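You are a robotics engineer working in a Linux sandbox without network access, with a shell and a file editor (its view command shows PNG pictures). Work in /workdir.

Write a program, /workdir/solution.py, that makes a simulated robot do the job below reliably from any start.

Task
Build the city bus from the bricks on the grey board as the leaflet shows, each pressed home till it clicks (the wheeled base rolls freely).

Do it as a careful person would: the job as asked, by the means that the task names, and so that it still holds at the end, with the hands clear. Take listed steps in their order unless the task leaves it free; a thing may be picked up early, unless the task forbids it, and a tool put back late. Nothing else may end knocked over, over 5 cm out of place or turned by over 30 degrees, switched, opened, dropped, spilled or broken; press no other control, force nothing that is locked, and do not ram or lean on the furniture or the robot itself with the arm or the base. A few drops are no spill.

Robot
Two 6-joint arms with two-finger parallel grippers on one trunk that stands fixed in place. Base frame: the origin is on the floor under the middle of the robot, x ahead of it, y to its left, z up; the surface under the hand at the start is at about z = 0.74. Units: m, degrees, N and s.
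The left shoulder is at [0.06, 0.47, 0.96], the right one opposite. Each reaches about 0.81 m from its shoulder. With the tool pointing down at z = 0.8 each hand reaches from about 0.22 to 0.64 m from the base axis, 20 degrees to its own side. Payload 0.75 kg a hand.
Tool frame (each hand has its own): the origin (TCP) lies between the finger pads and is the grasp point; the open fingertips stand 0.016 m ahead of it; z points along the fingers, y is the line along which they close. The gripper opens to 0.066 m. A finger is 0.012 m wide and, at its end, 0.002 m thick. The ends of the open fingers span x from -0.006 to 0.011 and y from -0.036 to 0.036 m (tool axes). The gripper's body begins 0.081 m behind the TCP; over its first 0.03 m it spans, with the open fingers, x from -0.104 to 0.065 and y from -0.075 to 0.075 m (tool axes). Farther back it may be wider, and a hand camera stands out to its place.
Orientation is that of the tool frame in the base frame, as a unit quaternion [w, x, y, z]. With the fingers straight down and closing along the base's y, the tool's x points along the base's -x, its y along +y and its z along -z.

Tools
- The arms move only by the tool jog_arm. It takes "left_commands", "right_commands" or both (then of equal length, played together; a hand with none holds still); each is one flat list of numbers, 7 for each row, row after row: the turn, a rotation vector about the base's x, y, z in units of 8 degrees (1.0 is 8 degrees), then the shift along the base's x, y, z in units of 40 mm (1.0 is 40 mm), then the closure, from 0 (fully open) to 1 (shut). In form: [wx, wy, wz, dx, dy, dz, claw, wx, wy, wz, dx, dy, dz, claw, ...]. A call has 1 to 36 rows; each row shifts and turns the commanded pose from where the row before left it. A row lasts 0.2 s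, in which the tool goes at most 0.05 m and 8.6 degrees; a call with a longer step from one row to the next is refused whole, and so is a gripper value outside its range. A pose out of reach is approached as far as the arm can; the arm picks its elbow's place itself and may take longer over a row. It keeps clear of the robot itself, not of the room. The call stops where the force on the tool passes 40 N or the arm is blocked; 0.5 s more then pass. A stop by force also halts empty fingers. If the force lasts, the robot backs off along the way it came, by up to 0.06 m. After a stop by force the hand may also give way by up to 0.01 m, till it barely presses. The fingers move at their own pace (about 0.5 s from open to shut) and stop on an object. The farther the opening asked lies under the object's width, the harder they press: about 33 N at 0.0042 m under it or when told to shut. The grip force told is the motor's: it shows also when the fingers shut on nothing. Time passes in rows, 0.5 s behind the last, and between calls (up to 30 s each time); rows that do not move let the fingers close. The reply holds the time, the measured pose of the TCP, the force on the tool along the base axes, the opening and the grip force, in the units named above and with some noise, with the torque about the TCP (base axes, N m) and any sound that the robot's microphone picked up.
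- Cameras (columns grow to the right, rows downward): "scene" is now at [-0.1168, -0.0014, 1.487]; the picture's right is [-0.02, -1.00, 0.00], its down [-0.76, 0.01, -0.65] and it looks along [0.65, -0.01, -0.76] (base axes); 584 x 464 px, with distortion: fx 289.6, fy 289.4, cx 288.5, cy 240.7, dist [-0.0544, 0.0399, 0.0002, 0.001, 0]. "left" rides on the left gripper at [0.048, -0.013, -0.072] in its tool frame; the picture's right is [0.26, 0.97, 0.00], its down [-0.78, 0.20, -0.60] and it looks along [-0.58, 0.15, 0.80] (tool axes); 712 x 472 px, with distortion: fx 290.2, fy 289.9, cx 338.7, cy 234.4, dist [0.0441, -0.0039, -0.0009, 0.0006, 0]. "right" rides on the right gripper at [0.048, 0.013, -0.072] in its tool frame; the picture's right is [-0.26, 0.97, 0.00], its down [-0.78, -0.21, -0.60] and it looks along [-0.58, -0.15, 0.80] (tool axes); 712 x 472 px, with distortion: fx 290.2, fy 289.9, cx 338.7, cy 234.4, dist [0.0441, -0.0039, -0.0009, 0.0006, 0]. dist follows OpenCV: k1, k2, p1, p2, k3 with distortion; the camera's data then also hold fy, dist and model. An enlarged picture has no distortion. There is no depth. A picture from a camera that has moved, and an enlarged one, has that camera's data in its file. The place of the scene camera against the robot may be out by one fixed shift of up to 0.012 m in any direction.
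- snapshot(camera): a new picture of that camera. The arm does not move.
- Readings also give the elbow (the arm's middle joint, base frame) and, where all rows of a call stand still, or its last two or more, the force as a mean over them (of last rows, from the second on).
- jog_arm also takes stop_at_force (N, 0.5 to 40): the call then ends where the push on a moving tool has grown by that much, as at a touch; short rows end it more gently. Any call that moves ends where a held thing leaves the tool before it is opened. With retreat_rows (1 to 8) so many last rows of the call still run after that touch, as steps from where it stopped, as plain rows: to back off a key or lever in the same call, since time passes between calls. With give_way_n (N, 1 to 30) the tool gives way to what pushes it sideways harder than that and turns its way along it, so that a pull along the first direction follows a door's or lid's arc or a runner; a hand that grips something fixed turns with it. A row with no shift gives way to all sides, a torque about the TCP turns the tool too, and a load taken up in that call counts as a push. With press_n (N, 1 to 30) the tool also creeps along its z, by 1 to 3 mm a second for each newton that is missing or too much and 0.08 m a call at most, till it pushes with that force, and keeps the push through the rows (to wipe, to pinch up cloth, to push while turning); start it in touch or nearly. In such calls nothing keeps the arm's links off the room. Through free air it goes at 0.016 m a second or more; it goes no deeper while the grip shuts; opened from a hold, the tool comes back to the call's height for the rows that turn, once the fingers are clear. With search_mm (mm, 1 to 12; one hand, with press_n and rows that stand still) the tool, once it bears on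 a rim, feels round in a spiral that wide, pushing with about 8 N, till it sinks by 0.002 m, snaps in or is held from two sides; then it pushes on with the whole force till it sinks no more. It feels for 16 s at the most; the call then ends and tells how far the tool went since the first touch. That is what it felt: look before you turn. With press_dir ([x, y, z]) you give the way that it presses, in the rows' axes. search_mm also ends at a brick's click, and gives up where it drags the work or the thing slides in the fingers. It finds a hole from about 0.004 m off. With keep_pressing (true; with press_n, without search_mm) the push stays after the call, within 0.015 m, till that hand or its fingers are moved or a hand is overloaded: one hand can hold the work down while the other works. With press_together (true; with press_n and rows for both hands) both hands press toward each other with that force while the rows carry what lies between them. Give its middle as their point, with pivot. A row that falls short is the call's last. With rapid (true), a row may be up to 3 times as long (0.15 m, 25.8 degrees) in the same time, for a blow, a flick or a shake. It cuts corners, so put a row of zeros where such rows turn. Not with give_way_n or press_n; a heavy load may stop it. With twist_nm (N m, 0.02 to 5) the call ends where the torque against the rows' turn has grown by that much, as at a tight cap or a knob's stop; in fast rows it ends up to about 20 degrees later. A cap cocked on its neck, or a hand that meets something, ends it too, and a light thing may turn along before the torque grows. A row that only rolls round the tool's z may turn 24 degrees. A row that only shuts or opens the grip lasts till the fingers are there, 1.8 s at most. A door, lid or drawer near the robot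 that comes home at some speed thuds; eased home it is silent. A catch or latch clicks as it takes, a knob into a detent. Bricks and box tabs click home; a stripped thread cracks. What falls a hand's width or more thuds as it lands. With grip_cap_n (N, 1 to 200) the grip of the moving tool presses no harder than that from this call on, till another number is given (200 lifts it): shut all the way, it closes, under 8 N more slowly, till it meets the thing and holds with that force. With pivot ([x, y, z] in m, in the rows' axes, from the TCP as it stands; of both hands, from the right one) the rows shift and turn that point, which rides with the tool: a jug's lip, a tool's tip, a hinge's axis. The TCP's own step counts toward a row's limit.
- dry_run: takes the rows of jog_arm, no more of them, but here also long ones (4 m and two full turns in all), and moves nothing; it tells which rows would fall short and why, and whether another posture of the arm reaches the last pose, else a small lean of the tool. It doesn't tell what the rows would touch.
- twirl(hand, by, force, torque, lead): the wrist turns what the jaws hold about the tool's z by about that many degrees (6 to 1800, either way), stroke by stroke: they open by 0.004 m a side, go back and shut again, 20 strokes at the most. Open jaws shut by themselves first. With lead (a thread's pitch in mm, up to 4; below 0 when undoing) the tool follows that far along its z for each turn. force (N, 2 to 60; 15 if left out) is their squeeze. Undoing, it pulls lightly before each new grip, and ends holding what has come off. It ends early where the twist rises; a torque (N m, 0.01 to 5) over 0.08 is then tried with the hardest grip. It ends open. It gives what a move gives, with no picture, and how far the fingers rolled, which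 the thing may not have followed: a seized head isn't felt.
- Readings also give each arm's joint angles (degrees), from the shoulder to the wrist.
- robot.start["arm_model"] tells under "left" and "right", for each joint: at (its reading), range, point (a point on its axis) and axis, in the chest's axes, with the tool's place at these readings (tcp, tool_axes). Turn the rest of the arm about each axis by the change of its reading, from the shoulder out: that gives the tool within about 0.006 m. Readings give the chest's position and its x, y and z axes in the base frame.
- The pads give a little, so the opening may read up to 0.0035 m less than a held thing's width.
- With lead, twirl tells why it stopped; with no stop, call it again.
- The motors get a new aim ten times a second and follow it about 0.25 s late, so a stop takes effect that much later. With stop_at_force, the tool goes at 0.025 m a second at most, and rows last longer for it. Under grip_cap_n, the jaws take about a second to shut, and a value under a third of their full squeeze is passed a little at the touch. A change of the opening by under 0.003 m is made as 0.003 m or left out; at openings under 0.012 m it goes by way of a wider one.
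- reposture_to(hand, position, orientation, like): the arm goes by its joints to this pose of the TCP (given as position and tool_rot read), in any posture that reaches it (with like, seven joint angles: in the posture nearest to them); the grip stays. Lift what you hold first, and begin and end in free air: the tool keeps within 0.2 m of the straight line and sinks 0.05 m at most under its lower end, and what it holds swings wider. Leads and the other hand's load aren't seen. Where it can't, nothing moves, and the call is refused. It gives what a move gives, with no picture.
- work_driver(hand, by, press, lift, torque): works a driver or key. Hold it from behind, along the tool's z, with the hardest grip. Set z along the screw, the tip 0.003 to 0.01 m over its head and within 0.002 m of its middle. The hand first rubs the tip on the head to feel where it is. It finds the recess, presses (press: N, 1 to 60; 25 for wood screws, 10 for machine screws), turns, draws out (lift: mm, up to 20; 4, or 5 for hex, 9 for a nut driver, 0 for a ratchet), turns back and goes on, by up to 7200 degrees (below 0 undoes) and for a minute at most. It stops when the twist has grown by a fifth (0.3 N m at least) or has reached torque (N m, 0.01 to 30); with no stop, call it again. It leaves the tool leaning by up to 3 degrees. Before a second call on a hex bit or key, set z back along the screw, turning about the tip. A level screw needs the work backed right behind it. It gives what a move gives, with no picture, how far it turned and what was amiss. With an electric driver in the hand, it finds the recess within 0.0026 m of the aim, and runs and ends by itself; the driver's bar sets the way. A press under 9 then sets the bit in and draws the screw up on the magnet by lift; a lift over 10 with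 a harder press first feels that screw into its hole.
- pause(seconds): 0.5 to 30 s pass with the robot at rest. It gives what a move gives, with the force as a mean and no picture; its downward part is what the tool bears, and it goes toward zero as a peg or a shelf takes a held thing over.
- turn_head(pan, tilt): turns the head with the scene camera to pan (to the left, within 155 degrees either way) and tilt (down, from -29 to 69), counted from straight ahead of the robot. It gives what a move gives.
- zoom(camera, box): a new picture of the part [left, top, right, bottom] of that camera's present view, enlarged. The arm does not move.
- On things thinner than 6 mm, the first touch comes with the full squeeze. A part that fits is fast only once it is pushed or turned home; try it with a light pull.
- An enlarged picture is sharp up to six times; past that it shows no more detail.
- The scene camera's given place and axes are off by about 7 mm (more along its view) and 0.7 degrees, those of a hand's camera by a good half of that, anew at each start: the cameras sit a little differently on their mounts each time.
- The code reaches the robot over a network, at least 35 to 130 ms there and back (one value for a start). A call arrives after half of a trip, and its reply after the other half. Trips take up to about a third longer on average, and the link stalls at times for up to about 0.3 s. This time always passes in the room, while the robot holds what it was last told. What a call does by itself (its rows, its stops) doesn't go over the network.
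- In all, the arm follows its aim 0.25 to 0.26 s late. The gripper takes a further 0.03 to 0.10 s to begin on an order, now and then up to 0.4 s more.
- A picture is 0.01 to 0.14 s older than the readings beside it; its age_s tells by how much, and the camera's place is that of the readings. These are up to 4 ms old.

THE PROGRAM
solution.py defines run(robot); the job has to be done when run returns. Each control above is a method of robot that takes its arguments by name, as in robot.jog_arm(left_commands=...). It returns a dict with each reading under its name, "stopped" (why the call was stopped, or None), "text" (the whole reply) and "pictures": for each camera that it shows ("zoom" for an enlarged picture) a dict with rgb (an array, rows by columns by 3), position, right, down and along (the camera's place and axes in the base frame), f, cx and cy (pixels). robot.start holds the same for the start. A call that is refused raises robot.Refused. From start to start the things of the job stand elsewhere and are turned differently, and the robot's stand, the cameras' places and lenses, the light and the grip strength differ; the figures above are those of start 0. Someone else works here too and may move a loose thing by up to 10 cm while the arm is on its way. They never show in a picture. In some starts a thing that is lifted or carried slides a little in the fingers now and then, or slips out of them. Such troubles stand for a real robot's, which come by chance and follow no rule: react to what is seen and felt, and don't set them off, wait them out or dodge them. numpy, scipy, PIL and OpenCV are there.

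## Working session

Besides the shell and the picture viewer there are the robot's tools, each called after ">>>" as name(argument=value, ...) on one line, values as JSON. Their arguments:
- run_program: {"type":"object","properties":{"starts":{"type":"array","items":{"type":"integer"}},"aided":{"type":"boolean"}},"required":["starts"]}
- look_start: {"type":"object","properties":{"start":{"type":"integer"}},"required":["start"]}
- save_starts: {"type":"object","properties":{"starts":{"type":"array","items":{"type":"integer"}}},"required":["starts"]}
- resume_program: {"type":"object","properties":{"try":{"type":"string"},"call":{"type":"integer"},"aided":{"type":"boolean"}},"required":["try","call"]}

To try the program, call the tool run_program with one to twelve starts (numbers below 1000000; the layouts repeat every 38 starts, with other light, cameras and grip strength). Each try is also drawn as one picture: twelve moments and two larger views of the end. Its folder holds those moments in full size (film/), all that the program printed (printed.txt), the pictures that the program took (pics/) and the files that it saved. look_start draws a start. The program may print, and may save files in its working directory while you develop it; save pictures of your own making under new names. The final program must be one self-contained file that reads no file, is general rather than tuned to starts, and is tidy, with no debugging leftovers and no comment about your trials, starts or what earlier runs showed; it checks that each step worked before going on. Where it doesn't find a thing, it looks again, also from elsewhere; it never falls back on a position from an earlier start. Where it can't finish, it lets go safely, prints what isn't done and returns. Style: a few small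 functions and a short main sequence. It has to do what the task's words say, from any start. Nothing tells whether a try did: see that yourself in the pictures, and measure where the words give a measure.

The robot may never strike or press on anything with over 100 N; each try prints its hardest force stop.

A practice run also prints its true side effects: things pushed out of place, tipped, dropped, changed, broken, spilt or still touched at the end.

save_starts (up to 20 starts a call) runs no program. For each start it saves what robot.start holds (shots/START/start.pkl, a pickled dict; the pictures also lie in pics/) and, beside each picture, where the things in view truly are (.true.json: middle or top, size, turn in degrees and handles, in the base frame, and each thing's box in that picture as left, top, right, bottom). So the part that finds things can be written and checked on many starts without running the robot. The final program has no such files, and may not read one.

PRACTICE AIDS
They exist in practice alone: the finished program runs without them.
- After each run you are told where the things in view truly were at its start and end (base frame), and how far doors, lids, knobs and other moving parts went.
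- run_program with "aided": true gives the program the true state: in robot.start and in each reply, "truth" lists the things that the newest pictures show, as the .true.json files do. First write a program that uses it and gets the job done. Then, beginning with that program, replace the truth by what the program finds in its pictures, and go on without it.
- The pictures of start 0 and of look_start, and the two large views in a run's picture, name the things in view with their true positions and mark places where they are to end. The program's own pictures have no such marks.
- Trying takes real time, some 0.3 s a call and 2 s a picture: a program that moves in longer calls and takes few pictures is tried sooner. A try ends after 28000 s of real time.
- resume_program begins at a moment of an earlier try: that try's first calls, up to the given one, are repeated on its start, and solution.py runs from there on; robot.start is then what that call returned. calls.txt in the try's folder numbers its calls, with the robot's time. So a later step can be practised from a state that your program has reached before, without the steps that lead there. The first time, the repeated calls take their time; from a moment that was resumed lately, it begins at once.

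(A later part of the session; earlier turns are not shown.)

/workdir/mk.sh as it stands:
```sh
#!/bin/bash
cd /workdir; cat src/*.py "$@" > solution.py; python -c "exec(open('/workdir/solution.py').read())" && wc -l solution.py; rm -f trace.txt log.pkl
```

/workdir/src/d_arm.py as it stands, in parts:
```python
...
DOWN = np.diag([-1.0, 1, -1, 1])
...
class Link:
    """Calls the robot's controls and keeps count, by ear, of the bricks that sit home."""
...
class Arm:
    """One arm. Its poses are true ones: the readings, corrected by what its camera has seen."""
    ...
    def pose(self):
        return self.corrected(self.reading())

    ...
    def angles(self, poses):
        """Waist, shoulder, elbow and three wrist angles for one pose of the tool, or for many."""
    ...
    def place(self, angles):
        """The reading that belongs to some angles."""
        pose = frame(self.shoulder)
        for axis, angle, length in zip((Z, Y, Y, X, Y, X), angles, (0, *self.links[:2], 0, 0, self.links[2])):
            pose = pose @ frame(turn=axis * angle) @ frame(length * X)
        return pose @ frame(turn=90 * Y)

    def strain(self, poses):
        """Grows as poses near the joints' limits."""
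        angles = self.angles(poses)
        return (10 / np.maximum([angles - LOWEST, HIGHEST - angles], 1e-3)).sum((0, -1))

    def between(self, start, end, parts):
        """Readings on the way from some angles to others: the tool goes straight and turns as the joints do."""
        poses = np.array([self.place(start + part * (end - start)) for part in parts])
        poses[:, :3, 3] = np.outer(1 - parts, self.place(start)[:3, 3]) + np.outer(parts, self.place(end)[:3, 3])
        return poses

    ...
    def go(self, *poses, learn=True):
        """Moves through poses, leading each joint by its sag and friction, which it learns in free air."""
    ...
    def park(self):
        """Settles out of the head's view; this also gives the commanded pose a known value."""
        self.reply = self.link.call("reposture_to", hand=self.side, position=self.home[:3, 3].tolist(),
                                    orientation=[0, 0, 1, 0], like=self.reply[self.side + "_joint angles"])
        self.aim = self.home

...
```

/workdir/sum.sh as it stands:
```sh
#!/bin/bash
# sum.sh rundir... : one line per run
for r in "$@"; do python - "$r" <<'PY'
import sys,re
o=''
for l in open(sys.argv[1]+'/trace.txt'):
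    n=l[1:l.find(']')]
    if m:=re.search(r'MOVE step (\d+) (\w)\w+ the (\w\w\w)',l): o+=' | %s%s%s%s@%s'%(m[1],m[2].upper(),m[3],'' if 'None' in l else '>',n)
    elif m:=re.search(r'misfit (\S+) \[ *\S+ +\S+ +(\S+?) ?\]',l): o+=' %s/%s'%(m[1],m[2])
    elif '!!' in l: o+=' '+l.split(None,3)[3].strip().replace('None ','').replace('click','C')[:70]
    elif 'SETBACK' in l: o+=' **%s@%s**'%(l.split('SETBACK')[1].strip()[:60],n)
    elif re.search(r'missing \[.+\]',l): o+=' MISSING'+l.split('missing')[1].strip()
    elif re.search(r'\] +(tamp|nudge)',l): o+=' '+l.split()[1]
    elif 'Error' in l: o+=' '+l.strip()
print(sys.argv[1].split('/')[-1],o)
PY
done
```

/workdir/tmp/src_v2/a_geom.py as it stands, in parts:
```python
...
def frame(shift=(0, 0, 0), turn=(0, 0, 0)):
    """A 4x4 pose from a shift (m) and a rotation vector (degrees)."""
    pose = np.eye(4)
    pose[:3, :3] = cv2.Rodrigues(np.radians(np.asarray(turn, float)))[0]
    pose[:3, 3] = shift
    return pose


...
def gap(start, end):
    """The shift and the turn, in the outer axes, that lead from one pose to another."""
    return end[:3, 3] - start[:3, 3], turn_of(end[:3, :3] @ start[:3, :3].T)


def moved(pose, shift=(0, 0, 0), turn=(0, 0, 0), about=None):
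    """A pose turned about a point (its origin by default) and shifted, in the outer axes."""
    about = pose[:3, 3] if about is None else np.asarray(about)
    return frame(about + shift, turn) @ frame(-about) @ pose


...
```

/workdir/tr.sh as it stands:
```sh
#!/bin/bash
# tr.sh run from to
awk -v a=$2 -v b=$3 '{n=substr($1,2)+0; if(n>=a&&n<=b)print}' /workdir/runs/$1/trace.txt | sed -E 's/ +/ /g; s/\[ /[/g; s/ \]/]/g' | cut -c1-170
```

>>> run_program(starts=[10,12,19,0,2,11], aided=true)

```text
start 10: the program ran to its end; ended at 1192 s after 688 calls; force stops 0; side effects: none; picture: runs/016_start10/film.png
truly, at the start (base frame, m): black wheeled base middle [0.623, -0.239, 0.764], turned -3.0 degrees; blue one-by-eight brick middle [0.402, -0.296, 0.758], turned -33.0 degrees; blue one-by-eight brick middle [0.494, 0.187, 0.758], turned -90.0 degrees; red two-by-four sloped brick middle [0.458, -0.188, 0.758], turned 179.0 degrees; yellow one-by-four window frame middle [0.541, -0.35, 0.767], turned -16.0 degrees; yellow one-by-four window frame middle [0.45, 0.15, 0.767], turned -90.0 degrees; white one-by-four window frame middle [0.607, 0.249, 0.767], turned -168.0 degrees; white one-by-four window frame middle [0.612, 0.329, 0.767], turned -149.0 degrees; red four-by-four building plate middle [0.374, 0.203, 0.751], turned -70.0 degrees; red four-by-four building plate middle [0.446, -0.413, 0.75], turned -148.0 degrees; yellow one-by-two brick middle [0.376, 0.357, 0.757], turned -175.0 degrees; building board middle [0.535, -0.02, 0.743], turned -90.0 degrees; toy wheel middle [0.56, -0.196, 0.76], turned to -0.0 degrees (shut 0.0, open 360.0); toy wheel middle [0.556, -0.276, 0.76], turned to -0.0 degrees (shut 0.0,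 open 360.0); toy wheel middle [0.69, -0.202, 0.76], turned to -0.0 degrees (shut 0.0, open 360.0); toy wheel middle [0.686, -0.282, 0.76], turned to -0.0 degrees (shut 0.0, open 360.0)
truly, at the end (base frame, m): black wheeled base middle [0.519, -0.284, 0.764], turned -60.0 degrees; blue one-by-eight brick middle [0.507, -0.31, 0.79], turned 120.0 degrees; blue one-by-eight brick middle [0.548, -0.286, 0.79], turned -60.0 degrees; red two-by-four sloped brick middle [0.487, -0.229, 0.79], turned 120.0 degrees; yellow one-by-four window frame middle [0.507, -0.31, 0.818], turned 120.0 degrees; yellow one-by-four window frame middle [0.548, -0.286, 0.819], turned -60.0 degrees; white one-by-four window frame middle [0.499, -0.25, 0.818], turned 30.0 degrees; white one-by-four window frame middle [0.555, -0.346, 0.819], turned 30.0 degrees; red four-by-four building plate middle [0.511, -0.27, 0.841], turned -60.0 degrees; red four-by-four building plate middle [0.543, -0.326, 0.841], turned 120.0 degrees; yellow one-by-two brick middle [0.499, -0.25, 0.854], turned -150.0 degrees; toy wheel middle [0.517, -0.361, 0.76], turned to -13.2 degrees (shut 0.0, open 360.0); toy wheel middle [0.452, -0.248, 0.76], turned to -23.6 degrees (shut 0.0, open 360.0); toy wheel middle [0.521, -0.208, 0.76], turned to 8.2 degrees (shut 0.0, open 360.0)
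truly, parts that move: toy wheel turns from 0 (shut) to 360 (open) degrees: -0 at the start, -0 to -0 on the way, -0 at the end; toy wheel turns from 0 (shut) to 360 (open) degrees: -0 at the start, -0 to -0 on the way, -0 at the end; toy wheel turns from 0 (shut) to 360 (open) degrees: -0 at the start, -0 to -0 on the way, -0 at the end; toy wheel turns from 0 (shut) to 360 (open) degrees: -0 at the start, -0 to -0 on the way, -0 at the end; toy wheel turns from 0 (shut) to 360 (open) degrees: 0 at the start, 0 to 0 on the way, 0 at the end; toy wheel turns from 0 (shut) to 360 (open) degrees: 4.1 at the start, 4.1 to 4.1 on the way, 4.1 at the end; toy wheel turns from 0 (shut) to 360 (open) degrees: 0 at the start, 0 to 0 on the way, 0 at the end; toy wheel turns from 0 (shut) to 360 (open) degrees: 4.1 at the start, 4.1 to 4.1 on the way, 4.1 at the end
Setback: the red sloped brick is not where it was.
The bus is built, and every piece has clicked home.
calls 688 real 1814 cpu 303

start 12: the program ran to its end; ended at 632 s after 327 calls; force stops 0; side effects: none; picture: runs/016_start12/film.png
truly, at the start (base frame, m): black wheeled base middle [0.569, -0.316, 0.764], turned -50.0 degrees; blue one-by-eight brick middle [0.35, -0.27, 0.758], turned -92.0 degrees; blue one-by-eight brick middle [0.327, 0.304, 0.748], turned -106.0 degrees; red two-by-four sloped brick middle [0.406, -0.241, 0.758], turned 177.0 degrees; yellow one-by-four window frame middle [0.435, -0.352, 0.767], turned 171.0 degrees; yellow one-by-four window frame middle [0.492, 0.069, 0.767], turned 162.0 degrees; white one-by-four window frame middle [0.372, 0.133, 0.767], turned 177.0 degrees; white one-by-four window frame middle [0.479, 0.165, 0.767], turned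 143.0 degrees; red four-by-four building plate middle [0.543, 0.291, 0.751], turned 19.0 degrees; red four-by-four building plate middle [0.417, -0.424, 0.751], turned 165.0 degrees; yellow one-by-two brick middle [0.448, 0.268, 0.758], turned 7.0 degrees; building board middle [0.488, -0.076, 0.743], turned -92.0 degrees; toy wheel middle [0.496, -0.291, 0.76], turned to -0.0 degrees (shut 0.0, open 360.0)
truly, at the end (base frame, m): black wheeled base middle [0.571, -0.322, 0.764], turned -92.0 degrees; blue one-by-eight brick middle [0.546, -0.337, 0.79], turned -92.0 degrees; blue one-by-eight brick middle [0.45, -0.122, 0.758], turned -11.0 degrees; red two-by-four sloped brick middle [0.406, -0.241, 0.758], turned 177.0 degrees; yellow one-by-four window frame middle [0.436, -0.352, 0.767], turned 171.0 degrees; yellow one-by-four window frame middle [0.493, 0.069, 0.767], turned 162.0 degrees; white one-by-four window frame middle [0.373, 0.133, 0.767], turned 177.0 degrees; white one-by-four window frame middle [0.48, 0.166, 0.767], turned 143.0 degrees; red four-by-four building plate middle [0.544, 0.291, 0.751], turned 19.0 degrees; red four-by-four building plate middle [0.417, -0.424, 0.751], turned 165.0 degrees; yellow one-by-two brick middle [0.448, 0.268, 0.758], turned 7.0 degrees; toy wheel middle [0.529, -0.386, 0.76], turned to -7.4 degrees (shut 0.0, open 360.0); toy wheel middle [0.609, -0.388, 0.76], turned to -92.3 degrees (shut 0.0, open 360.0); toy wheel middle [0.533, -0.256, 0.76], turned to -104.4 degrees (shut 0.0, open 360.0); toy wheel middle [0.613, -0.258, 0.76], turned to -99.1 degrees (shut 0.0, open 360.0)
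truly, parts that move: toy wheel turns from 0 (shut) to 360 (open) degrees: -0 at the start, -0 to -0 on the way, -0 at the end; toy wheel turns from 0 (shut) to 360 (open) degrees: -0 at the start, -0 to -0 on the way, -0 at the end; toy wheel turns from 0 (shut) to 360 (open) degrees: 0 at the start, 0 to 0 on the way, 0 at the end; toy wheel turns from 0 (shut) to 360 (open) degrees: 0 at the start, 0 to 0 on the way, 0 at the end; toy wheel turns from 0 (shut) to 360 (open) degrees: 0 at the start, 0 to 0 on the way, 0 at the end; toy wheel turns from 0 (shut) to 360 (open) degrees: 0 at the start, 0 to 0 on the way, 0 at the end; toy wheel turns from 0 (shut) to 360 (open) degrees: -1.9 at the start, -1.9 to -1.9 on the way, -1.9 at the end; toy wheel turns from 0 (shut) to 360 (open) degrees: -0.3 at the start, -0.3 to -0.3 on the way, -0.3 at the end
Setback: the left arm was stopped: stopped in row 5 (left hand): the held thing left the tool; the commanded pose is now the measured one.
Setback: the blue 1x8 brick sits askew in the fingers.
Setback: the blue 1x8 brick sits askew in the fingers.
Setback: the blue 1x8 brick sits askew in the fingers.
Setback: the black wheeled base is not where it was.
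Not done: the blue 1x8 brick is not on the bus; the red sloped brick is not on the bus; the yellow window is not on the bus; the yellow window is not on the bus; the white window is not on the bus; the white window is not on the bus; the red 4x4 plate is not on the bus; the red 4x4 plate is not on the bus; the yellow 1x2 brick is not on the bus; the bus is not seen standing as built.
calls 327 real 1085 cpu 229

start 19: the program ran to its end; ended at 1309 s after 682 calls; force stops 8, the hardest at 80 N; side effects: none; picture: runs/016_start19/film.png
truly, at the start (base frame, m): black wheeled base middle [0.497, -0.234, 0.764], turned 175.0 degrees; blue one-by-eight brick middle [0.385, -0.35, 0.758], turned 160.0 degrees; blue one-by-eight brick middle [0.345, 0.334, 0.758], turned -15.0 degrees; red two-by-four sloped brick middle [0.408, -0.119, 0.758], turned 111.0 degrees; yellow one-by-four window frame middle [0.292, -0.205, 0.767], turned 87.0 degrees; yellow one-by-four window frame middle [0.493, 0.178, 0.767], turned -70.0 degrees; white one-by-four window frame middle [0.319, 0.465, 0.761], turned 132.0 degrees; white one-by-four window frame middle [0.405, 0.247, 0.767], turned -78.0 degrees; red four-by-four building plate middle [0.55, 0.284, 0.751], turned 30.0 degrees; red four-by-four building plate middle [0.357, -0.248, 0.751], turned 127.0 degrees; yellow one-by-two brick middle [0.269, 0.278, 0.748], turned -87.0 degrees; building board middle [0.429, 0.027, 0.743], turned -92.0 degrees; toy wheel middle [0.435, -0.189, 0.76], turned to 0.0 degrees (shut 0.0, open 360.0); toy wheel middle [0.429, -0.269, 0.76], turned to 0.0 degrees (shut 0.0, open 360.0); toy wheel middle [0.565, -0.2, 0.76], turned to 0.0 degrees (shut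 0.0, open 360.0)
truly, at the end (base frame, m): black wheeled base middle [0.513, -0.24, 0.764], turned 86.0 degrees; blue one-by-eight brick middle [0.488, -0.255, 0.79], turned -94.0 degrees; blue one-by-eight brick middle [0.536, -0.258, 0.79], turned -94.0 degrees; red two-by-four sloped brick middle [0.517, -0.176, 0.79], turned 86.0 degrees; yellow one-by-four window frame middle [0.488, -0.255, 0.818], turned 86.0 degrees; white one-by-four window frame middle [0.509, -0.312, 0.818], turned -4.0 degrees; white one-by-four window frame middle [0.516, -0.2, 0.818], turned 176.0 degrees; red four-by-four building plate middle [0.514, -0.224, 0.841], turned -4.0 degrees; red four-by-four building plate middle [0.51, -0.288, 0.841], turned 86.0 degrees; yellow one-by-two brick middle [0.286, 0.288, 0.748], turned -93.0 degrees; toy wheel middle [0.469, -0.303, 0.76], turned to -48.6 degrees (shut 0.0, open 360.0); toy wheel middle [0.477, -0.173, 0.76], turned to 20.4 degrees (shut 0.0, open 360.0)
truly, parts that move: toy wheel turns from 0 (shut) to 360 (open) degrees: 0 at the start, 0 to 0 on the way, 0 at the end; toy wheel turns from 0 (shut) to 360 (open) degrees: 0 at the start, 0 to 0 on the way, 0 at the end; toy wheel turns from 0 (shut) to 360 (open) degrees: 0 at the start, 0 to 0 on the way, 0 at the end; toy wheel turns from 0 (shut) to 360 (open) degrees: 0 at the start, 0 to 0 on the way, 0 at the end; toy wheel turns from 0 (shut) to 360 (open) degrees: -0.2 at the start, -0.2 to -0.2 on the way, -0.2 at the end; toy wheel turns from 0 (shut) to 360 (open) degrees: 0.2 at the start, 0.2 to 0.2 on the way, 0.2 at the end; toy wheel turns from 0 (shut) to 360 (open) degrees: -0.5 at the start, -0.5 to -0.5 on the way, -0.5 at the end; toy wheel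 turns from 0 (shut) to 360 (open) degrees: 0.2 at the start, 0.2 to 0.2 on the way, 0.2 at the end
Setback: the fingers do not get round the yellow 1x2 brick.
Setback: the yellow 1x2 brick is not where it was.
Setback: the left hand came down on something.
Setback: the yellow 1x2 brick is not where it was.
Setback: the left arm was stopped: stopped in row 23 (left hand): the force on the tool passed its limit at 50 N (the readings are from after the stop); the commanded pose is now the measured one.
Not done: the yellow 1x2 brick is not on the bus; the bus is not seen standing as built.
calls 682 real 1845 cpu 404

start 0: the program ran to its end; ended at 1100 s after 638 calls; force stops 1, the hardest at 41 N; side effects: none; picture: runs/016_start0/film.png
truly, at the start (base frame, m): black wheeled base middle [0.511, -0.263, 0.764], turned -176.0 degrees; blue one-by-eight brick middle [0.361, -0.309, 0.758], turned 98.0 degrees; blue one-by-eight brick middle [0.304, 0.181, 0.758], turned -88.0 degrees; red two-by-four sloped brick middle [0.439, -0.16, 0.758], turned 71.0 degrees; yellow one-by-four window frame middle [0.285, -0.324, 0.767], turned 88.0 degrees; yellow one-by-four window frame middle [0.454, 0.139, 0.767], turned -155.0 degrees; white one-by-four window frame middle [0.387, 0.216, 0.767], turned -95.0 degrees; white one-by-four window frame middle [0.401, 0.338, 0.767], turned -59.0 degrees; red four-by-four building plate middle [0.558, 0.212, 0.751], turned 6.0 degrees; red four-by-four building plate middle [0.39, -0.466, 0.745], turned -99.0 degrees; yellow one-by-two brick middle [0.574, 0.278, 0.758], turned 110.0 degrees; toy wheel middle [0.443, -0.228, 0.76], turned to 0.0 degrees (shut 0.0, open 360.0); toy wheel middle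 [0.449, -0.308, 0.76], turned to 0.0 degrees (shut 0.0, open 360.0); toy wheel middle [0.573, -0.218, 0.76], turned to 0.0 degrees (shut 0.0, open 360.0); building board middle [0.435, -0.02, 0.743], turned -90.0 degrees; toy wheel middle [0.579, -0.298, 0.76], turned to 0.0 degrees (shut 0.0, open 360.0)
truly, at the end (base frame, m): black wheeled base middle [0.498, -0.268, 0.764], turned -76.0 degrees; blue one-by-eight brick middle [0.479, -0.289, 0.79], turned 104.0 degrees; blue one-by-eight brick middle [0.525, -0.277, 0.79], turned -76.0 degrees; red two-by-four sloped brick middle [0.482, -0.206, 0.79], turned 104.0 degrees; yellow one-by-four window frame middle [0.479, -0.289, 0.819], turned 104.0 degrees; yellow one-by-four window frame middle [0.525, -0.277, 0.819], turned 104.0 degrees; white one-by-four window frame middle [0.488, -0.229, 0.819], turned -166.0 degrees; white one-by-four window frame middle [0.516, -0.337, 0.819], turned -166.0 degrees; red four-by-four building plate middle [0.494, -0.252, 0.841], turned -166.0 degrees; red four-by-four building plate middle [0.51, -0.314, 0.841], turned 14.0 degrees; yellow one-by-two brick middle [0.488, -0.229, 0.854], turned 15.0 degrees; toy wheel middle [0.475, -0.341, 0.76], turned to 37.8 degrees (shut 0.0, open 360.0); toy wheel middle [0.443, -0.215, 0.76], turned to 49.1 degrees (shut 0.0, open 360.0); toy wheel middle [0.52, -0.195, 0.76], turned to 31.7 degrees (shut 0.0, open 360.0)
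truly, parts that move: toy wheel turns from 0 (shut) to 360 (open) degrees: 0 at the start, -0.1 to 0 on the way, -0.1 at the end; toy wheel turns from 0 (shut) to 360 (open) degrees: 0 at the start, -0.1 to 0 on the way, -0.1 at the end; toy wheel turns from 0 (shut) to 360 (open) degrees: 0 at the start, -0.1 to 0 on the way, -0.1 at the end; toy wheel turns from 0 (shut) to 360 (open) degrees: 0 at the start, -0.1 to 0 on the way, -0.1 at the end; toy wheel turns from 0 (shut) to 360 (open) degrees: 0.5 at the start, 0.5 to 0.5 on the way, 0.5 at the end; toy wheel turns from 0 (shut) to 360 (open) degrees: 0.6 at the start, 0.6 to 0.6 on the way, 0.6 at the end; toy wheel turns from 0 (shut) to 360 (open) degrees: 0.5 at the start, 0.5 to 0.5 on the way, 0.5 at the end; toy wheel turns from 0 (shut) to 360 (open) degrees: 0.7 at the start, 0.7 to 0.7 on the way, 0.7 at the end
Setback: the right arm was stopped: stopped in row 5 (right hand): the held thing left the tool; the commanded pose is now the measured one.
The bus is built, and every piece has clicked home.
calls 638 real 1646 cpu 297

start 2: the program ran to its end; ended at 1118 s after 704 calls; force stops 0; side effects: none; picture: runs/016_start2/film.png
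truly, at the start (base frame, m): black wheeled base middle [0.583, -0.236, 0.764], turned 85.0 degrees; blue one-by-eight brick middle [0.358, -0.219, 0.758], turned -89.0 degrees; blue one-by-eight brick middle [0.35, 0.181, 0.758], turned -87.0 degrees; red two-by-four sloped brick middle [0.433, -0.189, 0.758], turned -122.0 degrees; yellow one-by-four window frame middle [0.348, -0.471, 0.761], turned 47.0 degrees; yellow one-by-four window frame middle [0.566, 0.144, 0.767], turned -14.0 degrees; white one-by-four window frame middle [0.406, 0.338, 0.767], turned -77.0 degrees; white one-by-four window frame middle [0.607, 0.326, 0.767], turned -90.0 degrees; red four-by-four building plate middle [0.484, 0.223, 0.751], turned -17.0 degrees; red four-by-four building plate middle [0.477, -0.322, 0.751], turned 79.0 degrees; yellow one-by-two brick middle [0.348, 0.315, 0.758], turned -58.0 degrees; building board middle [0.485, -0.017, 0.743], turned -89.0 degrees; toy wheel middle [0.549, -0.168, 0.76], turned to 0.0 degrees (shut 0.0, open 360.0); toy wheel middle [0.537, -0.298, 0.76], turned to 0.0 degrees (shut 0.0, open 360.0); toy wheel middle [0.629, -0.175, 0.76], turned to 0.0 degrees (shut 0.0, open 360.0); toy wheel middle [0.617, -0.305, 0.76], turned to 0.0 degrees (shut 0.0, open 360.0)
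truly, at the end (base frame, m): black wheeled base middle [0.505, -0.287, 0.764], turned 105.0 degrees; blue one-by-eight brick middle [0.486, -0.309, 0.79], turned -75.0 degrees; blue one-by-eight brick middle [0.532, -0.297, 0.79], turned -75.0 degrees; red two-by-four sloped brick middle [0.489, -0.226, 0.79], turned 105.0 degrees; yellow one-by-four window frame middle [0.486, -0.309, 0.818], turned 105.0 degrees; yellow one-by-four window frame middle [0.532, -0.297, 0.819], turned -75.0 degrees; white one-by-four window frame middle [0.495, -0.249, 0.819], turned -165.0 degrees; white one-by-four window frame middle [0.523, -0.357, 0.819], turned -165.0 degrees; red four-by-four building plate middle [0.501, -0.272, 0.841], turned -165.0 degrees; red four-by-four building plate middle [0.517, -0.334, 0.841], turned -165.0 degrees; yellow one-by-two brick middle [0.494, -0.249, 0.854], turned -165.0 degrees; toy wheel middle [0.483, -0.36, 0.76], turned to -23.5 degrees (shut 0.0, open 360.0); toy wheel middle [0.449, -0.235, 0.76], turned to -21.5 degrees (shut 0.0, open 360.0); toy wheel middle [0.527, -0.214, 0.76], turned to -8.1 degrees (shut 0.0, open 360.0)
truly, parts that move: toy wheel turns from 0 (shut) to 360 (open) degrees: 0 at the start, -2.7 to 0 on the way, -2.7 at the end; toy wheel turns from 0 (shut) to 360 (open) degrees: 0 at the start, -0.3 to 0 on the way, -0.3 at the end; toy wheel turns from 0 (shut) to 360 (open) degrees: 0 at the start, -0.3 to 0 on the way, -0.3 at the end; toy wheel turns from 0 (shut) to 360 (open) degrees: 0 at the start, -0.3 to 0 on the way, -0.3 at the end; toy wheel turns from 0 (shut) to 360 (open) degrees: 0 at the start, 0 to 0 on the way, 0 at the end; toy wheel turns from 0 (shut) to 360 (open) degrees: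 -3.9 at the start, -3.9 to -1.8 on the way, -1.8 at the end; toy wheel turns from 0 (shut) to 360 (open) degrees: -4.5 at the start, -4.5 to -4.5 on the way, -4.5 at the end; toy wheel turns from 0 (shut) to 360 (open) degrees: -3.9 at the start, -3.9 to -3.9 on the way, -3.9 at the end
The bus is built, and every piece has clicked home.
calls 704 real 1741 cpu 296

start 11: the program ran to its end; ended at 1081 s after 629 calls; force stops 0; side effects: none; picture: runs/016_start11/film.png
truly, at the start (base frame, m): black wheeled base middle [0.563, -0.204, 0.764], turned 91.0 degrees; blue one-by-eight brick middle [0.408, -0.211, 0.758], turned -9.0 degrees; blue one-by-eight brick middle [0.338, 0.456, 0.752], turned 36.0 degrees; red two-by-four sloped brick middle [0.412, -0.136, 0.758], turned -180.0 degrees; yellow one-by-four window frame middle [0.41, -0.334, 0.767], turned -163.0 degrees; yellow one-by-four window frame middle [0.498, 0.186, 0.767], turned 7.0 degrees; white one-by-four window frame middle [0.549, 0.41, 0.767], turned -167.0 degrees; white one-by-four window frame middle [0.591, 0.294, 0.767], turned 38.0 degrees; red four-by-four building plate middle [0.479, 0.314, 0.751], turned 80.0 degrees; red four-by-four building plate middle [0.328, -0.289, 0.75], turned 96.0 degrees; yellow one-by-two brick middle [0.425, 0.433, 0.748], turned 154.0 degrees; building board middle [0.484, 0.034, 0.743], turned -88.0 degrees; toy wheel middle [0.522, -0.14, 0.76], turned to 0.0 degrees (shut 0.0, open 360.0); toy wheel middle [0.602, -0.138, 0.76], turned to 0.0 degrees (shut 0.0, open 360.0); toy wheel middle [0.525, -0.27, 0.76], turned to 0.0 degrees (shut 0.0, open 360.0)
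truly, at the end (base frame, m): black wheeled base middle [0.533, -0.231, 0.764], turned 108.0 degrees; blue one-by-eight brick middle [0.515, -0.253, 0.79], turned 108.0 degrees; blue one-by-eight brick middle [0.561, -0.238, 0.79], turned -72.0 degrees; red two-by-four sloped brick middle [0.513, -0.17, 0.79], turned 108.0 degrees; yellow one-by-four window frame middle [0.515, -0.253, 0.818], turned -72.0 degrees; yellow one-by-four window frame middle [0.561, -0.238, 0.818], turned -72.0 degrees; white one-by-four window frame middle [0.555, -0.299, 0.818], turned 18.0 degrees; white one-by-four window frame middle [0.521, -0.193, 0.818], turned -162.0 degrees; red four-by-four building plate middle [0.528, -0.215, 0.841], turned -72.0 degrees; red four-by-four building plate middle [0.548, -0.276, 0.841], turned -162.0 degrees; yellow one-by-two brick middle [0.521, -0.192, 0.854], turned 18.0 degrees; toy wheel middle [0.515, -0.305, 0.76], turned to -13.1 degrees (shut 0.0, open 360.0); toy wheel middle [0.475, -0.181, 0.76], turned to -0.0 degrees (shut 0.0, open 360.0); toy wheel middle [0.551, -0.156, 0.76], turned to 10.8 degrees (shut 0.0, open 360.0)
truly, parts that move: toy wheel turns from 0 (shut) to 360 (open) degrees: 0 at the start, 0 to 0 on the way, 0 at the end; toy wheel turns from 0 (shut) to 360 (open) degrees: 0 at the start, 0 to 0 on the way, 0 at the end; toy wheel turns from 0 (shut) to 360 (open) degrees: 0 at the start, 0 to 0 on the way, 0 at the end; toy wheel turns from 0 (shut) to 360 (open) degrees: 0 at the start, 0 to 0 on the way, 0 at the end; toy wheel turns from 0 (shut) to 360 (open) degrees: -0.1 at the start, -0.1 to -0.1 on the way, -0.1 at the end; toy wheel turns from 0 (shut) to 360 (open) degrees: -0.1 at the start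, -0.1 to -0.1 on the way, -0.1 at the end; toy wheel turns from 0 (shut) to 360 (open) degrees: -0.2 at the start, -0.2 to -0.2 on the way, -0.2 at the end; toy wheel turns from 0 (shut) to 360 (open) degrees: -0.1 at the start, -0.1 to -0.1 on the way, -0.1 at the end
The bus is built, and every piece has clicked home.
calls 629 real 1616 cpu 279
```

```bash
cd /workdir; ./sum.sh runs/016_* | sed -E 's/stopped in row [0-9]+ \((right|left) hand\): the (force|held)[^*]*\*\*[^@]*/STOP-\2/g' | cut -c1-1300
```

```text
016_start0  | 0Rred>@22 | 0Rbla>@55 STOP-held@65** | 0Rbla>@75 | 0Rblu@103 0.7/3. C | 1Lblu>@139 | 1Rblu@169 0.2/3.5 C | 2Rred@201 1.7/4.7 0.6/3.6 C | 3Ryel@247 0.4/1. C | 4Lyel>@279 | 4Ryel@305 1.0/4.1 0.1/1.9 C | 5Lwhi>@343 | 5Rwhi@371 1.5/4.5 C 0.4/0.2 | 6Lwhi>@408 | 6Rwhi@434 1.0/4.1 1.4/4. 0.2/1.6 C | 7Rred@479 0.2/3. C | 8Lred>@513 | 8Rred@539 0.2/3. STOP-force@567** | 9Lyel>@578 | 9Ryel@605 0.2/0.4 C
016_start10  | 0Rred>@22 | 0Ryel>@50 | 0Rblu>@76 | 0Rbla>@103 | 0Rblu@129 0.1/3.3 C | 1Lblu>@172 | 1Rblu@199 0.1/3.2 C | 2Rred@230 **the red sloped brick is not where it was@238** | 2Rred@248 0.8/3.9 C | 3Ryel@283 0.5/2.8 C | 4Lyel>@314 | 4Ryel@346 0.4/3. C | 5Lwhi>@378 | 5Rwhi@409 0.5/4.5 0.5/1. C | 6Lwhi>@445 | 6Rwhi@472 0.8/4.1 0.5/1.4 C | 7Rred@508 0.2/3. C | 8Lred>@539 | 8Rred@566 0.2/3.1 0.3/0.2 tamp C | 9Lyel>@628 | 9Ryel@658 0.7/1.3 C
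016_start11  | 0Rblu>@22 | 0Rbla>@51 | 0Rblu@79 0.2/3.2 C | 1Lblu>@109 | 1Rblu@137 0.1/3.3 C | 2Rred@168 0.3/3.6 C | 3Ryel@202 0.6/2.6 C | 4Lyel>@234 | 4Ryel@262 0.7/4.5 0.7/4.4 1.7/4.5 0.4/0.7 C | 5Lwhi>@314 | 5Rwhi@348 1.3/4.6 C 0.5/0.6 | 6Lwhi>@383 | 6Rwhi@409 0.3/2.1 C | 7Rred@443 0.2/3.1 C | 8Lred>@478 | 8Rred@521 1.3/4.1 0.2/2.8 C | 9Lyel>@564 | 9Ryel@596 C 0.2/0.1
016_start12  | 0Rbla>@22 | 0Rblu@52 0.7/3.2 C | 1Lblu>@88 STOP-held@96** | 1Lblu>@107 | 1Rblu>@135 | 1Rblu@171 3.2/6.8 1.7/6.9 2.3/8.1 **the blue 1x8 brick sits askew in the fingers@210** | 1Rblu@227 2.0/6.8 2.7/7.4 **the blue 1x8 brick sits askew in the fingers@260** | 1Rblu@277 **the blue 1x8 brick sits askew in the fingers@306** | 1Rbla>@323 **the black wheeled base is not where it was@325**
016_start19  | 0Rbla>@22 | 0Rblu@50 0.4/2.9 C | 1Lblu>@83 | 1Rblu@112 0.1/3.3 C | 2Rred@145 2.0/4.5 2.7/4.6 1.6/4.6 1.1/4.5 C | 3Ryel@198 0.6/2.6 C | 4Lyel>@230 | 4Ryel@256 0.3/1.1 C | 5Lwhi>@284 | 5Rwhi@311 1.1/4.4 1.6/4.3 0.2/1. C | 6Lwhi>@351 | 6Rwhi@380 1.1/4.4 C 0.7/0.4 | 7Rred>@413 | 7Rred@439 0.2/3.4 STOP-force@464** 0.2/1.9 tamp C | 8Lred>@499 | 8Rred@528 1.1/4.1 C | 9Lyel>@560 **the fingers do not get round the yellow 1x2 brick@623** | 9Lyel>@633 **the yellow 1x2 brick is not where it was@638** | 9Lyel>@647 **the left hand came down on something@651** STOP-force@652** STOP-force@653** STOP-force@654** | 9Lyel>@662 **the yellow 1x2 brick is not where it was@664** STOP-force@665** | 9Lyel>@674 STOP-force@678** STOP-force@679** STOP-force@680**
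016_start2  | 0Rred>@22 | 0Rred>@50 | 0Rbla>@78 | 0Rblu@116 1.4/4.2 0.5/3.1 C | 1Lblu>@154 | 1Rblu@182 1.1/4.2 1.2/4.2 2.2/12.8 0.2/3.4 C | 2Rred@235 2.0/4.7 1.1/5. 0.5/3.6 C | 3Ryel@282 2.0/4.6 0.3/3.2 C | 4Lyel>@323 | 4Ryel@351 0.7/3. C | 5Lwhi>@380 | 5Rwhi@409 0.5/0.8 C | 6Lwhi>@439 | 6Rwhi@468 1.1/4.2 1.0/4.3 C 0.8/0.1 | 7Rred@507 1.0/4. 1.1/4. 1.0/13.6 0.4/2.9 C | 8Lred>@564 | 8Rred@591 0.2/2.8 C | 9Lyel>@628 | 9Ryel@657 0.2/2. C pop tamp C
```

```bash
cd /workdir && ./tr.sh 016_start19 560 580 | cut -c1-210; echo ...; ./tr.sh 016_start19 623 682 | cut -c1-210 | grep -v "SETBACK the left arm"
```

```text
[560] fit black 0.75/1362 [-0.3 -0.5 -1.1][1.1 -0.2 -0.2]
[560] survey missing [] clicks 9 steps 9
[560] MOVE step 9 left the yellow 1x2 brick cost 30 at [270.9 295.2 747.8][70.6 -67.2 -67.2] to [322.9 -44.1 746.][0. 0. -17.8] w32 bother 2.0 t1483 cpu285
[560] pick
[562] GO [-0.1 -1. 0.9] [-0.9 -0.5 0.5] F[0.3 0.2 4.3] w46.0
[563] fit yellow 0.77/61 [-16.5 0.6 -8.5][2.1 1.5 -1.2]
[563] anchor [-17.1 -3.7 0.3] [2.2 -0.1 -4.1] q [-77. -77. 141. 67. 40. 37.] sag [0. -1.5 -0.2 -0.2 -0.2 -0.3] fr [0.17, 0.86, 0.34, 0.15, 0.2, 0.07]
[564] go [-6.6 -38.7 51.7] [-2.3 -1.3 -0.5] F[-1.7 -0.3 4.5] w46.0
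[565] fit yellow 0.76/68 [-0. 0.1 -0.5][1.6 -0.2 -0.6]
[566] go [-4.9 -37. 54.1] [-3.9 -0.9 0.8] F[1.3 -0.6 4.9] w46.0
[567] fit yellow 0.75/63 [-0.1 -0. 0.6][0.2 0. -0.6]
[568] go [-7.1 -35.8 50.8] [-4.5 -0.4 1.6] F[1. 0.2 4.5] w46.0
[569] fit yellow 0.73/63 [0.4 -0.2 -0.1][0.3 0.1 -0.1]
[570] go [-10.7 -31.8 49.8] [-5.2 0.3 2.6] F[-1. -0.2 5.6] w46.0
[571] fit yellow 0.74/67 [-0. -0.3 0.4][-0.4 -0. 0.]
[572] GO [-11.4 -30.1 62.] [-6. 0.9 4.1] F[0.4 -2.3 4.2] w46.0
[573] fit yellow 0.73/65 [0.4 0.1 0.6][-0.1 0.1 -0.2]
[574] go [-10.5 -28.1 63.9] [-5.9 1. 4.] F[0.3 -1.3 4.8] w46.0
[575] fit yellow 0.75/65 [-0.2 -1.1 1.3][0.8 -0.3 0.4]
[576] go [-14.1 -26.7 58.1] [-6.6 1.5 4.5] F[0.1 0.2 4.4] w46.0
[577] fit yellow 0.75/67 [0.2 0.3 -0.6][-0.5 0.1 0.2]
[578] go [-16.5 -20.9 55.9] [-6.1 2. 5.4] F[1.3 -1.3 4.6] w46.0
[579] fit yellow 0.77/70 [0.1 0.7 0.4][0.7 -0.3 0.9]
[580] go [-20.7 -16.9 52.5] [-6.3 2.6 6.] F[1.3 -0.2 5.3] w46.0
...
[623] fit yellow 0.73/64 [0.4 0.3 -1.2][-0.1 -0.8 1.1]
[623] SETBACK the fingers do not get round the yellow 1x2 brick
[623] withdraw
[625] GO [-13.5 89.9 70.4] [26.3 9.4 25.9] F[-3.9 0.6 -2.4] w46.0
[631] fit black 0.18/-543 [22.6 -72.8 33.9][-8.9 6.8 84.8]
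[632] fit black 0.75/1370 [32.5 -5. 10.1][0.9 0.4 86.9]
[633] fit yellow 0.40/5 [-1.5 -1.4 5.8][-0.8 -6.9 90.2]
[633] fit yellow 0.82/84 [15. -10.5 8.1][0.6 -87.7 0.4]
[633] fit yellow 0.52/15 [14.9 -6.3 6.9][-3.3 -6. 2.]
[633] fit yellow 0.61/32 [-4.6 5.1 -3.4][3.7 13.2 -90.8]
[633] survey missing [] clicks 9 steps 9
[633] MOVE step 9 left the yellow 1x2 brick cost 30 at [270.9 295. 747.8][70.4 -67.6 -67.6] to [321.4 -74. 746.][0. 0. -17.8] w32 bother 2.0 t1644 cpu313
[633] pick
[635] GO [16.2 114.5 -7.3] [2. -19.7 51.5] F[2.7 -1. 4.1] w46.0
[636] fit yellow 0.90/28 [-2.6 0.4 10.3][1. 0.7 -2.]
[636] anchor [-5.3 -4.8 -1.5] [1.4 -0.4 -4.9] q [-58. -61. 137. 65. 58. -0.] sag [7.5 18.4 -1.2 19.8 7.2 -20.2] fr [0.21, 1.05, 0.43, 0.26, 0.29, 0.17]
[637] go [10.4 114. 1.] [-3.6 -15.8 54.1] F[2.4 -1.7 3.6] w46.0
[638] fit yellow 0.00/-inf [0. -0. 0.][-0. -0. 0.]
[638] SETBACK the yellow 1x2 brick is not where it was
[638] withdraw
[639] GO [80.7 143.1 -14.9] [11.4 9.8 70.6] F[-0.1 -0.2 -5.2] w46.0
[645] fit black 0.18/-536 [21.9 -73.3 32.7][-8.7 8.5 84.2]
[646] fit black 0.75/1371 [32.5 -5. 10.1][0.9 0.4 86.9]
[647] fit yellow 0.46/18 [-2.9 -1.6 6.2][6.6 2. 91.5]
[647] fit yellow 0.82/84 [15. -10.6 8.][0.6 -87.7 0.5]
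[647] fit yellow 0.67/33 [22. -1.5 12.7][-2.9 -18.8 10.6]
[647] fit yellow 0.59/32 [-2.4 2.5 0.4][-0.4 9.7 -90.4]
[647] survey missing [] clicks 9 steps 9
[647] MOVE step 9 left the yellow 1x2 brick cost 30 at [270.9 295.1 747.8][70.4 -67.6 -67.6] to [321.4 -74. 746.][0. 0. -17.8] w32 bother 2.0 t1694 cpu335
[647] pick
[649] GO [24.9 113.2 1.5] [0.3 -20.9 52.8] F[2. -0.7 4.8] w46.0
[650] fit yellow 0.89/56 [1. -3. -0.4][0.8 0.7 -2.2]
[650] anchor [-4.6 -2.4 0.2] [0.6 -0.7 -5.5] q [-60. -63. 136. 62. 60. 0.] sag [6.7 17.8 -1.2 20.6 6.5 -19.5] fr [0.22, 0.79, 0.43, 0.26, 0.15, 0.05]
[651] SETBACK the left hand came down on something
[651] withdraw
[652] !! jog_arm stopped in row 3 (left hand): the force on the tool passed its limit at 46 N (the readings are from after the stop); the commanded pose is now the measur
[652] withdraw
[653] !! jog_arm stopped in row 2 (left hand): the force on the tool passed its limit at 49 N (the readings are from after the stop); the commanded pose is now the measur
[653] withdraw
[654] !! jog_arm stopped in row 2 (left hand): the force on the tool passed its limit at 46 N (the readings are from after the stop) (hand on the robot's body); the comma
[659] fit black 0.10/-539 [-14.8 -16.2 29.2][2. 4.4 39.]
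[660] fit black 0.18/-397 [63.9 22.3 3.8][6.9 -17. -125.6]
[661] fit black 0.75/1368 [32.4 -5.1 10.2][0.8 0.4 86.9]
[662] fit yellow 0.44/10 [4.8 4.8 -13.2][1.8 -1.7 93.7]
[662] fit yellow 0.83/86 [14. -9.1 8.9][0.2 -87.4 0.2]
[662] fit yellow 0.58/30 [22.5 -1.2 31.1][175.8 6.1 10.]
[662] fit yellow 0.57/29 [-3. 3.8 0.3][3.5 11.7 -90.5]
[662] survey missing [] clicks 9 steps 9
[662] MOVE step 9 left the yellow 1x2 brick cost 29 at [270.8 295.2 747.8][70.5 -67.3 -67.3] to [321.4 -74. 746.][0. 0. -17.8] w32 bother 2.0 t1769 cpu374
[662] pick
[663] GO [48.5 130.4 -63.4] [-2. -20.4 50.7] F[-1.9 -3.5 23.4] w45.9
[664] fit yellow 0.00/-inf [0. 0. 0.][0. -0. 0.]
[664] SETBACK the yellow 1x2 brick is not where it was
[664] withdraw
[665] !! jog_arm stopped in row 2 (left hand): the force on the tool passed its limit at 51 N (the readings are from after the stop) (hand on the robot's body); the comma
[665] withdraw
[666] GO [-28.1 -73.4 -237.4] [60.1 25.8 -105.1] F[-9. -4.9 37.] w46.7
[672] fit black 0.17/-555 [15.4 -9.3 50.3][-5.6 4.1 86.6]
[673] fit black 0.74/1347 [32.2 -4.5 10.2][0.9 0.4 85.9]
[674] fit yellow 0.40/9 [-0.8 -0.9 3.6][0.7 -2. 96.4]
[674] fit yellow 0.82/83 [16.5 -12.6 7.8][0.2 -94.1 0.2]
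[674] fit yellow 0.52/21 [13.1 7.5 26.9][-172.7 10.1 -11.7]
[674] fit yellow 0.56/25 [-3.7 3.1 -2.][-5.2 1.1 -81.4]
[674] survey missing [] clicks 9 steps 9
[674] MOVE step 9 left the yellow 1x2 brick cost 41 at [284.9 301.1 753.8][67.3 -72.3 -72.3] to [321.4 -74. 746.][0. 0. -17.8] w32 bother 2.0 t1828 cpu404
[674] pick
[676] GO [21.7 108.1 -1.4] [-3.3 -20.4 56.6] F[1.7 0.5 3.3] w46.0
[677] fit yellow 0.73/66 [-1.2 -9.1 -3.5][0.6 -0.4 -1.6]
[677] anchor [-8.6 -2.3 8.2] [-0.1 -0.9 -5.1] q [-58. -65. 139. 66. 59. 0.] sag [6.7 17.8 -1.2 20.6 6.5 -19.5] fr [0.22, 0.79, 0.43, 0.26, 0.15, 0.05]
[678] !! jog_arm stopped in row 23 (left hand): the force on the tool passed its limit at 50 N (the readings are from after the stop); the commanded pose is now the measu
[678] withdraw
[679] !! jog_arm stopped in row 2 (left hand): the force on the tool passed its limit at 52 N (the readings are from after the stop); the commanded pose is now the measur
[679] withdraw
[680] !! jog_arm stopped in row 2 (left hand): the force on the tool passed its limit at 80 N (the readings are from after the stop) (hand on the robot's body); the comma
[680] withdraw
[681] GO [-33.7 -71.1 -239.4] [57.2 26.5 -113.5] F[-6.6 -9.4 31.3] w47.0
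```

```bash
cd /workdir && cat > exp/dry.py <<'E'


def run(robot):
    import pickle
    link=Link(robot); arms=[Arm(link,s) for s in ('right','left')]
    for a in arms: a.park()
    rng=np.random.default_rng(1); out=[]
    while len(out)<700:
        a=arms[len(out)%2]; s=np.sign(a.shoulder[1])
        P=frame((rng.uniform(.2,.62),s*rng.uniform(-.15,.55),rng.choice([.76,.78,.84,.9])),rng.uniform(0,360)*Z)@frame(turn=rng.choice([0,0,-20,20,-40,40,-50,50])*Y)@DOWN
        if a.strain(P)>25: continue
        q=a.angles(P); a.aim=a.home; rows=[]; prev=a.home
        for p in a.between(a.angles(a.home),q,np.linspace(0,1,9)[1:]):
            d,t=gap(prev,p); rows+=[*(t/8),*(d/.04),0]; prev=p
        try: r=robot.dry_run(**{a.side+'_commands':[float(x) for x in rows]}); txt=r['text']
        except robot.Refused as e: txt='REFUSED '+str(e); r={}
        if len(out)<1: print(list(r),txt)
        out.append((a.side,P,q,txt))
    pickle.dump(out,open('dry.pkl','wb'))
    a=arms[1]; a.aim=a.home
    a.go(a.place([-77,-77,141,67,40,37]),learn=False); print(a.reply['text'][:300])
    a.go(moved(a.pose(),-0.05*Z),learn=False); print({k:v for k,v in a.reply.items() if k not in('truth','pictures') and 'right' not in k})
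E
./mk.sh exp/dry.py
```

```text
1404 solution.py
```

>>> run_program(starts=[19], aided=true)

```text
start 19: the program ran to its end; ended at 98 s after 705 calls; force stops 0; side effects: none; picture: runs/017_start19/film.png
truly, at the start (base frame, m): black wheeled base middle [0.497, -0.234, 0.764], turned 175.0 degrees; blue one-by-eight brick middle [0.385, -0.35, 0.758], turned 160.0 degrees; blue one-by-eight brick middle [0.345, 0.334, 0.758], turned -15.0 degrees; red two-by-four sloped brick middle [0.408, -0.119, 0.758], turned 111.0 degrees; yellow one-by-four window frame middle [0.292, -0.205, 0.767], turned 87.0 degrees; yellow one-by-four window frame middle [0.493, 0.178, 0.767], turned -70.0 degrees; white one-by-four window frame middle [0.319, 0.465, 0.761], turned 132.0 degrees; white one-by-four window frame middle [0.405, 0.247, 0.767], turned -78.0 degrees; red four-by-four building plate middle [0.55, 0.284, 0.751], turned 30.0 degrees; red four-by-four building plate middle [0.357, -0.248, 0.751], turned 127.0 degrees; yellow one-by-two brick middle [0.269, 0.278, 0.748], turned -87.0 degrees; building board middle [0.429, 0.027, 0.743], turned -92.0 degrees; toy wheel middle [0.435, -0.189, 0.76], turned to 0.0 degrees (shut 0.0, open 360.0); toy wheel middle [0.429, -0.269, 0.76], turned to 0.0 degrees (shut 0.0, open 360.0); toy wheel middle [0.565, -0.2, 0.76], turned to 0.0 degrees (shut 0.0, open 360.0)
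truly, at the end (base frame, m): black wheeled base middle [0.497, -0.234, 0.764], turned 175.0 degrees; blue one-by-eight brick middle [0.385, -0.35, 0.758], turned 160.0 degrees; blue one-by-eight brick middle [0.345, 0.334, 0.758], turned -15.0 degrees; red two-by-four sloped brick middle [0.408, -0.119, 0.758], turned 111.0 degrees; yellow one-by-four window frame middle [0.292, -0.205, 0.767], turned 87.0 degrees; yellow one-by-four window frame middle [0.493, 0.178, 0.767], turned -70.0 degrees; white one-by-four window frame middle [0.319, 0.465, 0.761], turned 132.0 degrees; white one-by-four window frame middle [0.405, 0.247, 0.767], turned -78.0 degrees; red four-by-four building plate middle [0.55, 0.284, 0.751], turned 30.0 degrees; red four-by-four building plate middle [0.357, -0.248, 0.751], turned 127.0 degrees; toy wheel middle [0.429, -0.269, 0.76], turned to 0.0 degrees (shut 0.0, open 360.0); building board middle [0.429, 0.027, 0.743], turned -92.0 degrees; toy wheel middle [0.558, -0.28, 0.76], turned to 0.0 degrees (shut 0.0, open 360.0); toy wheel middle [0.435, -0.189, 0.76], turned to 0.0 degrees (shut 0.0, open 360.0); toy wheel middle [0.565, -0.2, 0.76], turned to 0.0 degrees (shut 0.0, open 360.0)
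truly, parts that move: toy wheel turns from 0 (shut) to 360 (open) degrees: 0 at the start, 0 to 0 on the way, 0 at the end; toy wheel turns from 0 (shut) to 360 (open) degrees: 0 at the start, 0 to 0 on the way, 0 at the end; toy wheel turns from 0 (shut) to 360 (open) degrees: 0 at the start, 0 to 0 on the way, 0 at the end; toy wheel turns from 0 (shut) to 360 (open) degrees: 0 at the start, 0 to 0 on the way, 0 at the end
['stopped', 'text', 'every row is in reach', 'truth', 'pictures'] every row is in reach
t: 96.5
left_position: [0.2254, 0.2786, 0.8299]
left_tool_rot: [0.011, 0.947, 0.062, 0.315]
left_wrist_force: [-0.3, -1.0, 4.7]
left_moment: [0.15, -0.09, 0.28]
left_width: 0.066
left_finger_force: 0.1
left_joint angles: [76.7, 1.3, 0.0, 152.2, -66.8, 39.6, -37.6]
left_elbow: [0.0749, 0.405, 1.259]

{'stopped': None, 'text': "t: 97.7\nleft_position: [0.2259, 0.2776, 0.8242]\nleft_tool_rot: [0.013, 0.947, 0.065, 0.314]\nleft_wrist_force: [0.0, -1.2, 4.5]\nleft_moment: [0.14, -0.14, 0.21]\nleft_width: 0.066\nleft_finger_force: 0.2\nleft_joint angles: [76.7, 3.0, 0.0, 152.2, -69.0, 38.9, -34.7]\nleft_elbow: [0.077, 0.397, 1.257]\nleft hand out of reach, approached as far as the arm can: row 3 (row 3: the arm would meet the robot's body; short by 0.005 m and 0.0 degrees)\nright_position: [0.3487, -0.4698, 0.9959]\nright_tool_rot: [-0.005, 0.001, 1.0, 0.001]\nright_wrist_force: [1.1, -0.1, 0.6]\nright_moment: [0.01, 0.03, -0.01]\nright_width: 0.066\nright_finger_force: 0.0\nright_joint angles: [0.0, -11.4, 0.0, 114.9, 0.1, 77.1, 0.0]\nright_elbow: [0.059, -0.4701, 1.266]\nleft joints allow a turn about the tool's z of: [10.0, 0.0]\nchest position: [0.0001, 0.0, 0.9599]\nchest axes: [[1.0, 0.0, 0.0], [0.0, 1.0, 0.0], [0.0, 0.0, 1.0]]\nhead pan, tilt: [10.2, 55.9]", 't':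 97.7, 'left_position': [0.2259, 0.2776, 0.8242], 'left_tool_rot': [0.013, 0.947, 0.065, 0.314], 'left_wrist_force': [0.0, -1.2, 4.5], 'left_moment': [0.14, -0.14, 0.21], 'left_width': 0.066, 'left_finger_force': 0.2, 'left_joint angles': [76.7, 3.0, 0.0, 152.2, -69.0, 38.9, -34.7], 'left_elbow': [0.077, 0.397, 1.257], 'left hand out of reach, approached as far as the arm can': "row 3 (row 3: the arm would meet the robot's body; short by 0.005 m and 0.0 degrees)", "left joints allow a turn about the tool's z of": [10.0, 0.0], 'chest position': [0.0001, 0.0, 0.9599], 'chest axes': [[1.0, 0.0, 0.0], [0.0, 1.0, 0.0], [0.0, 0.0, 1.0]], 'head pan, tilt': [10.2, 55.9]}
```

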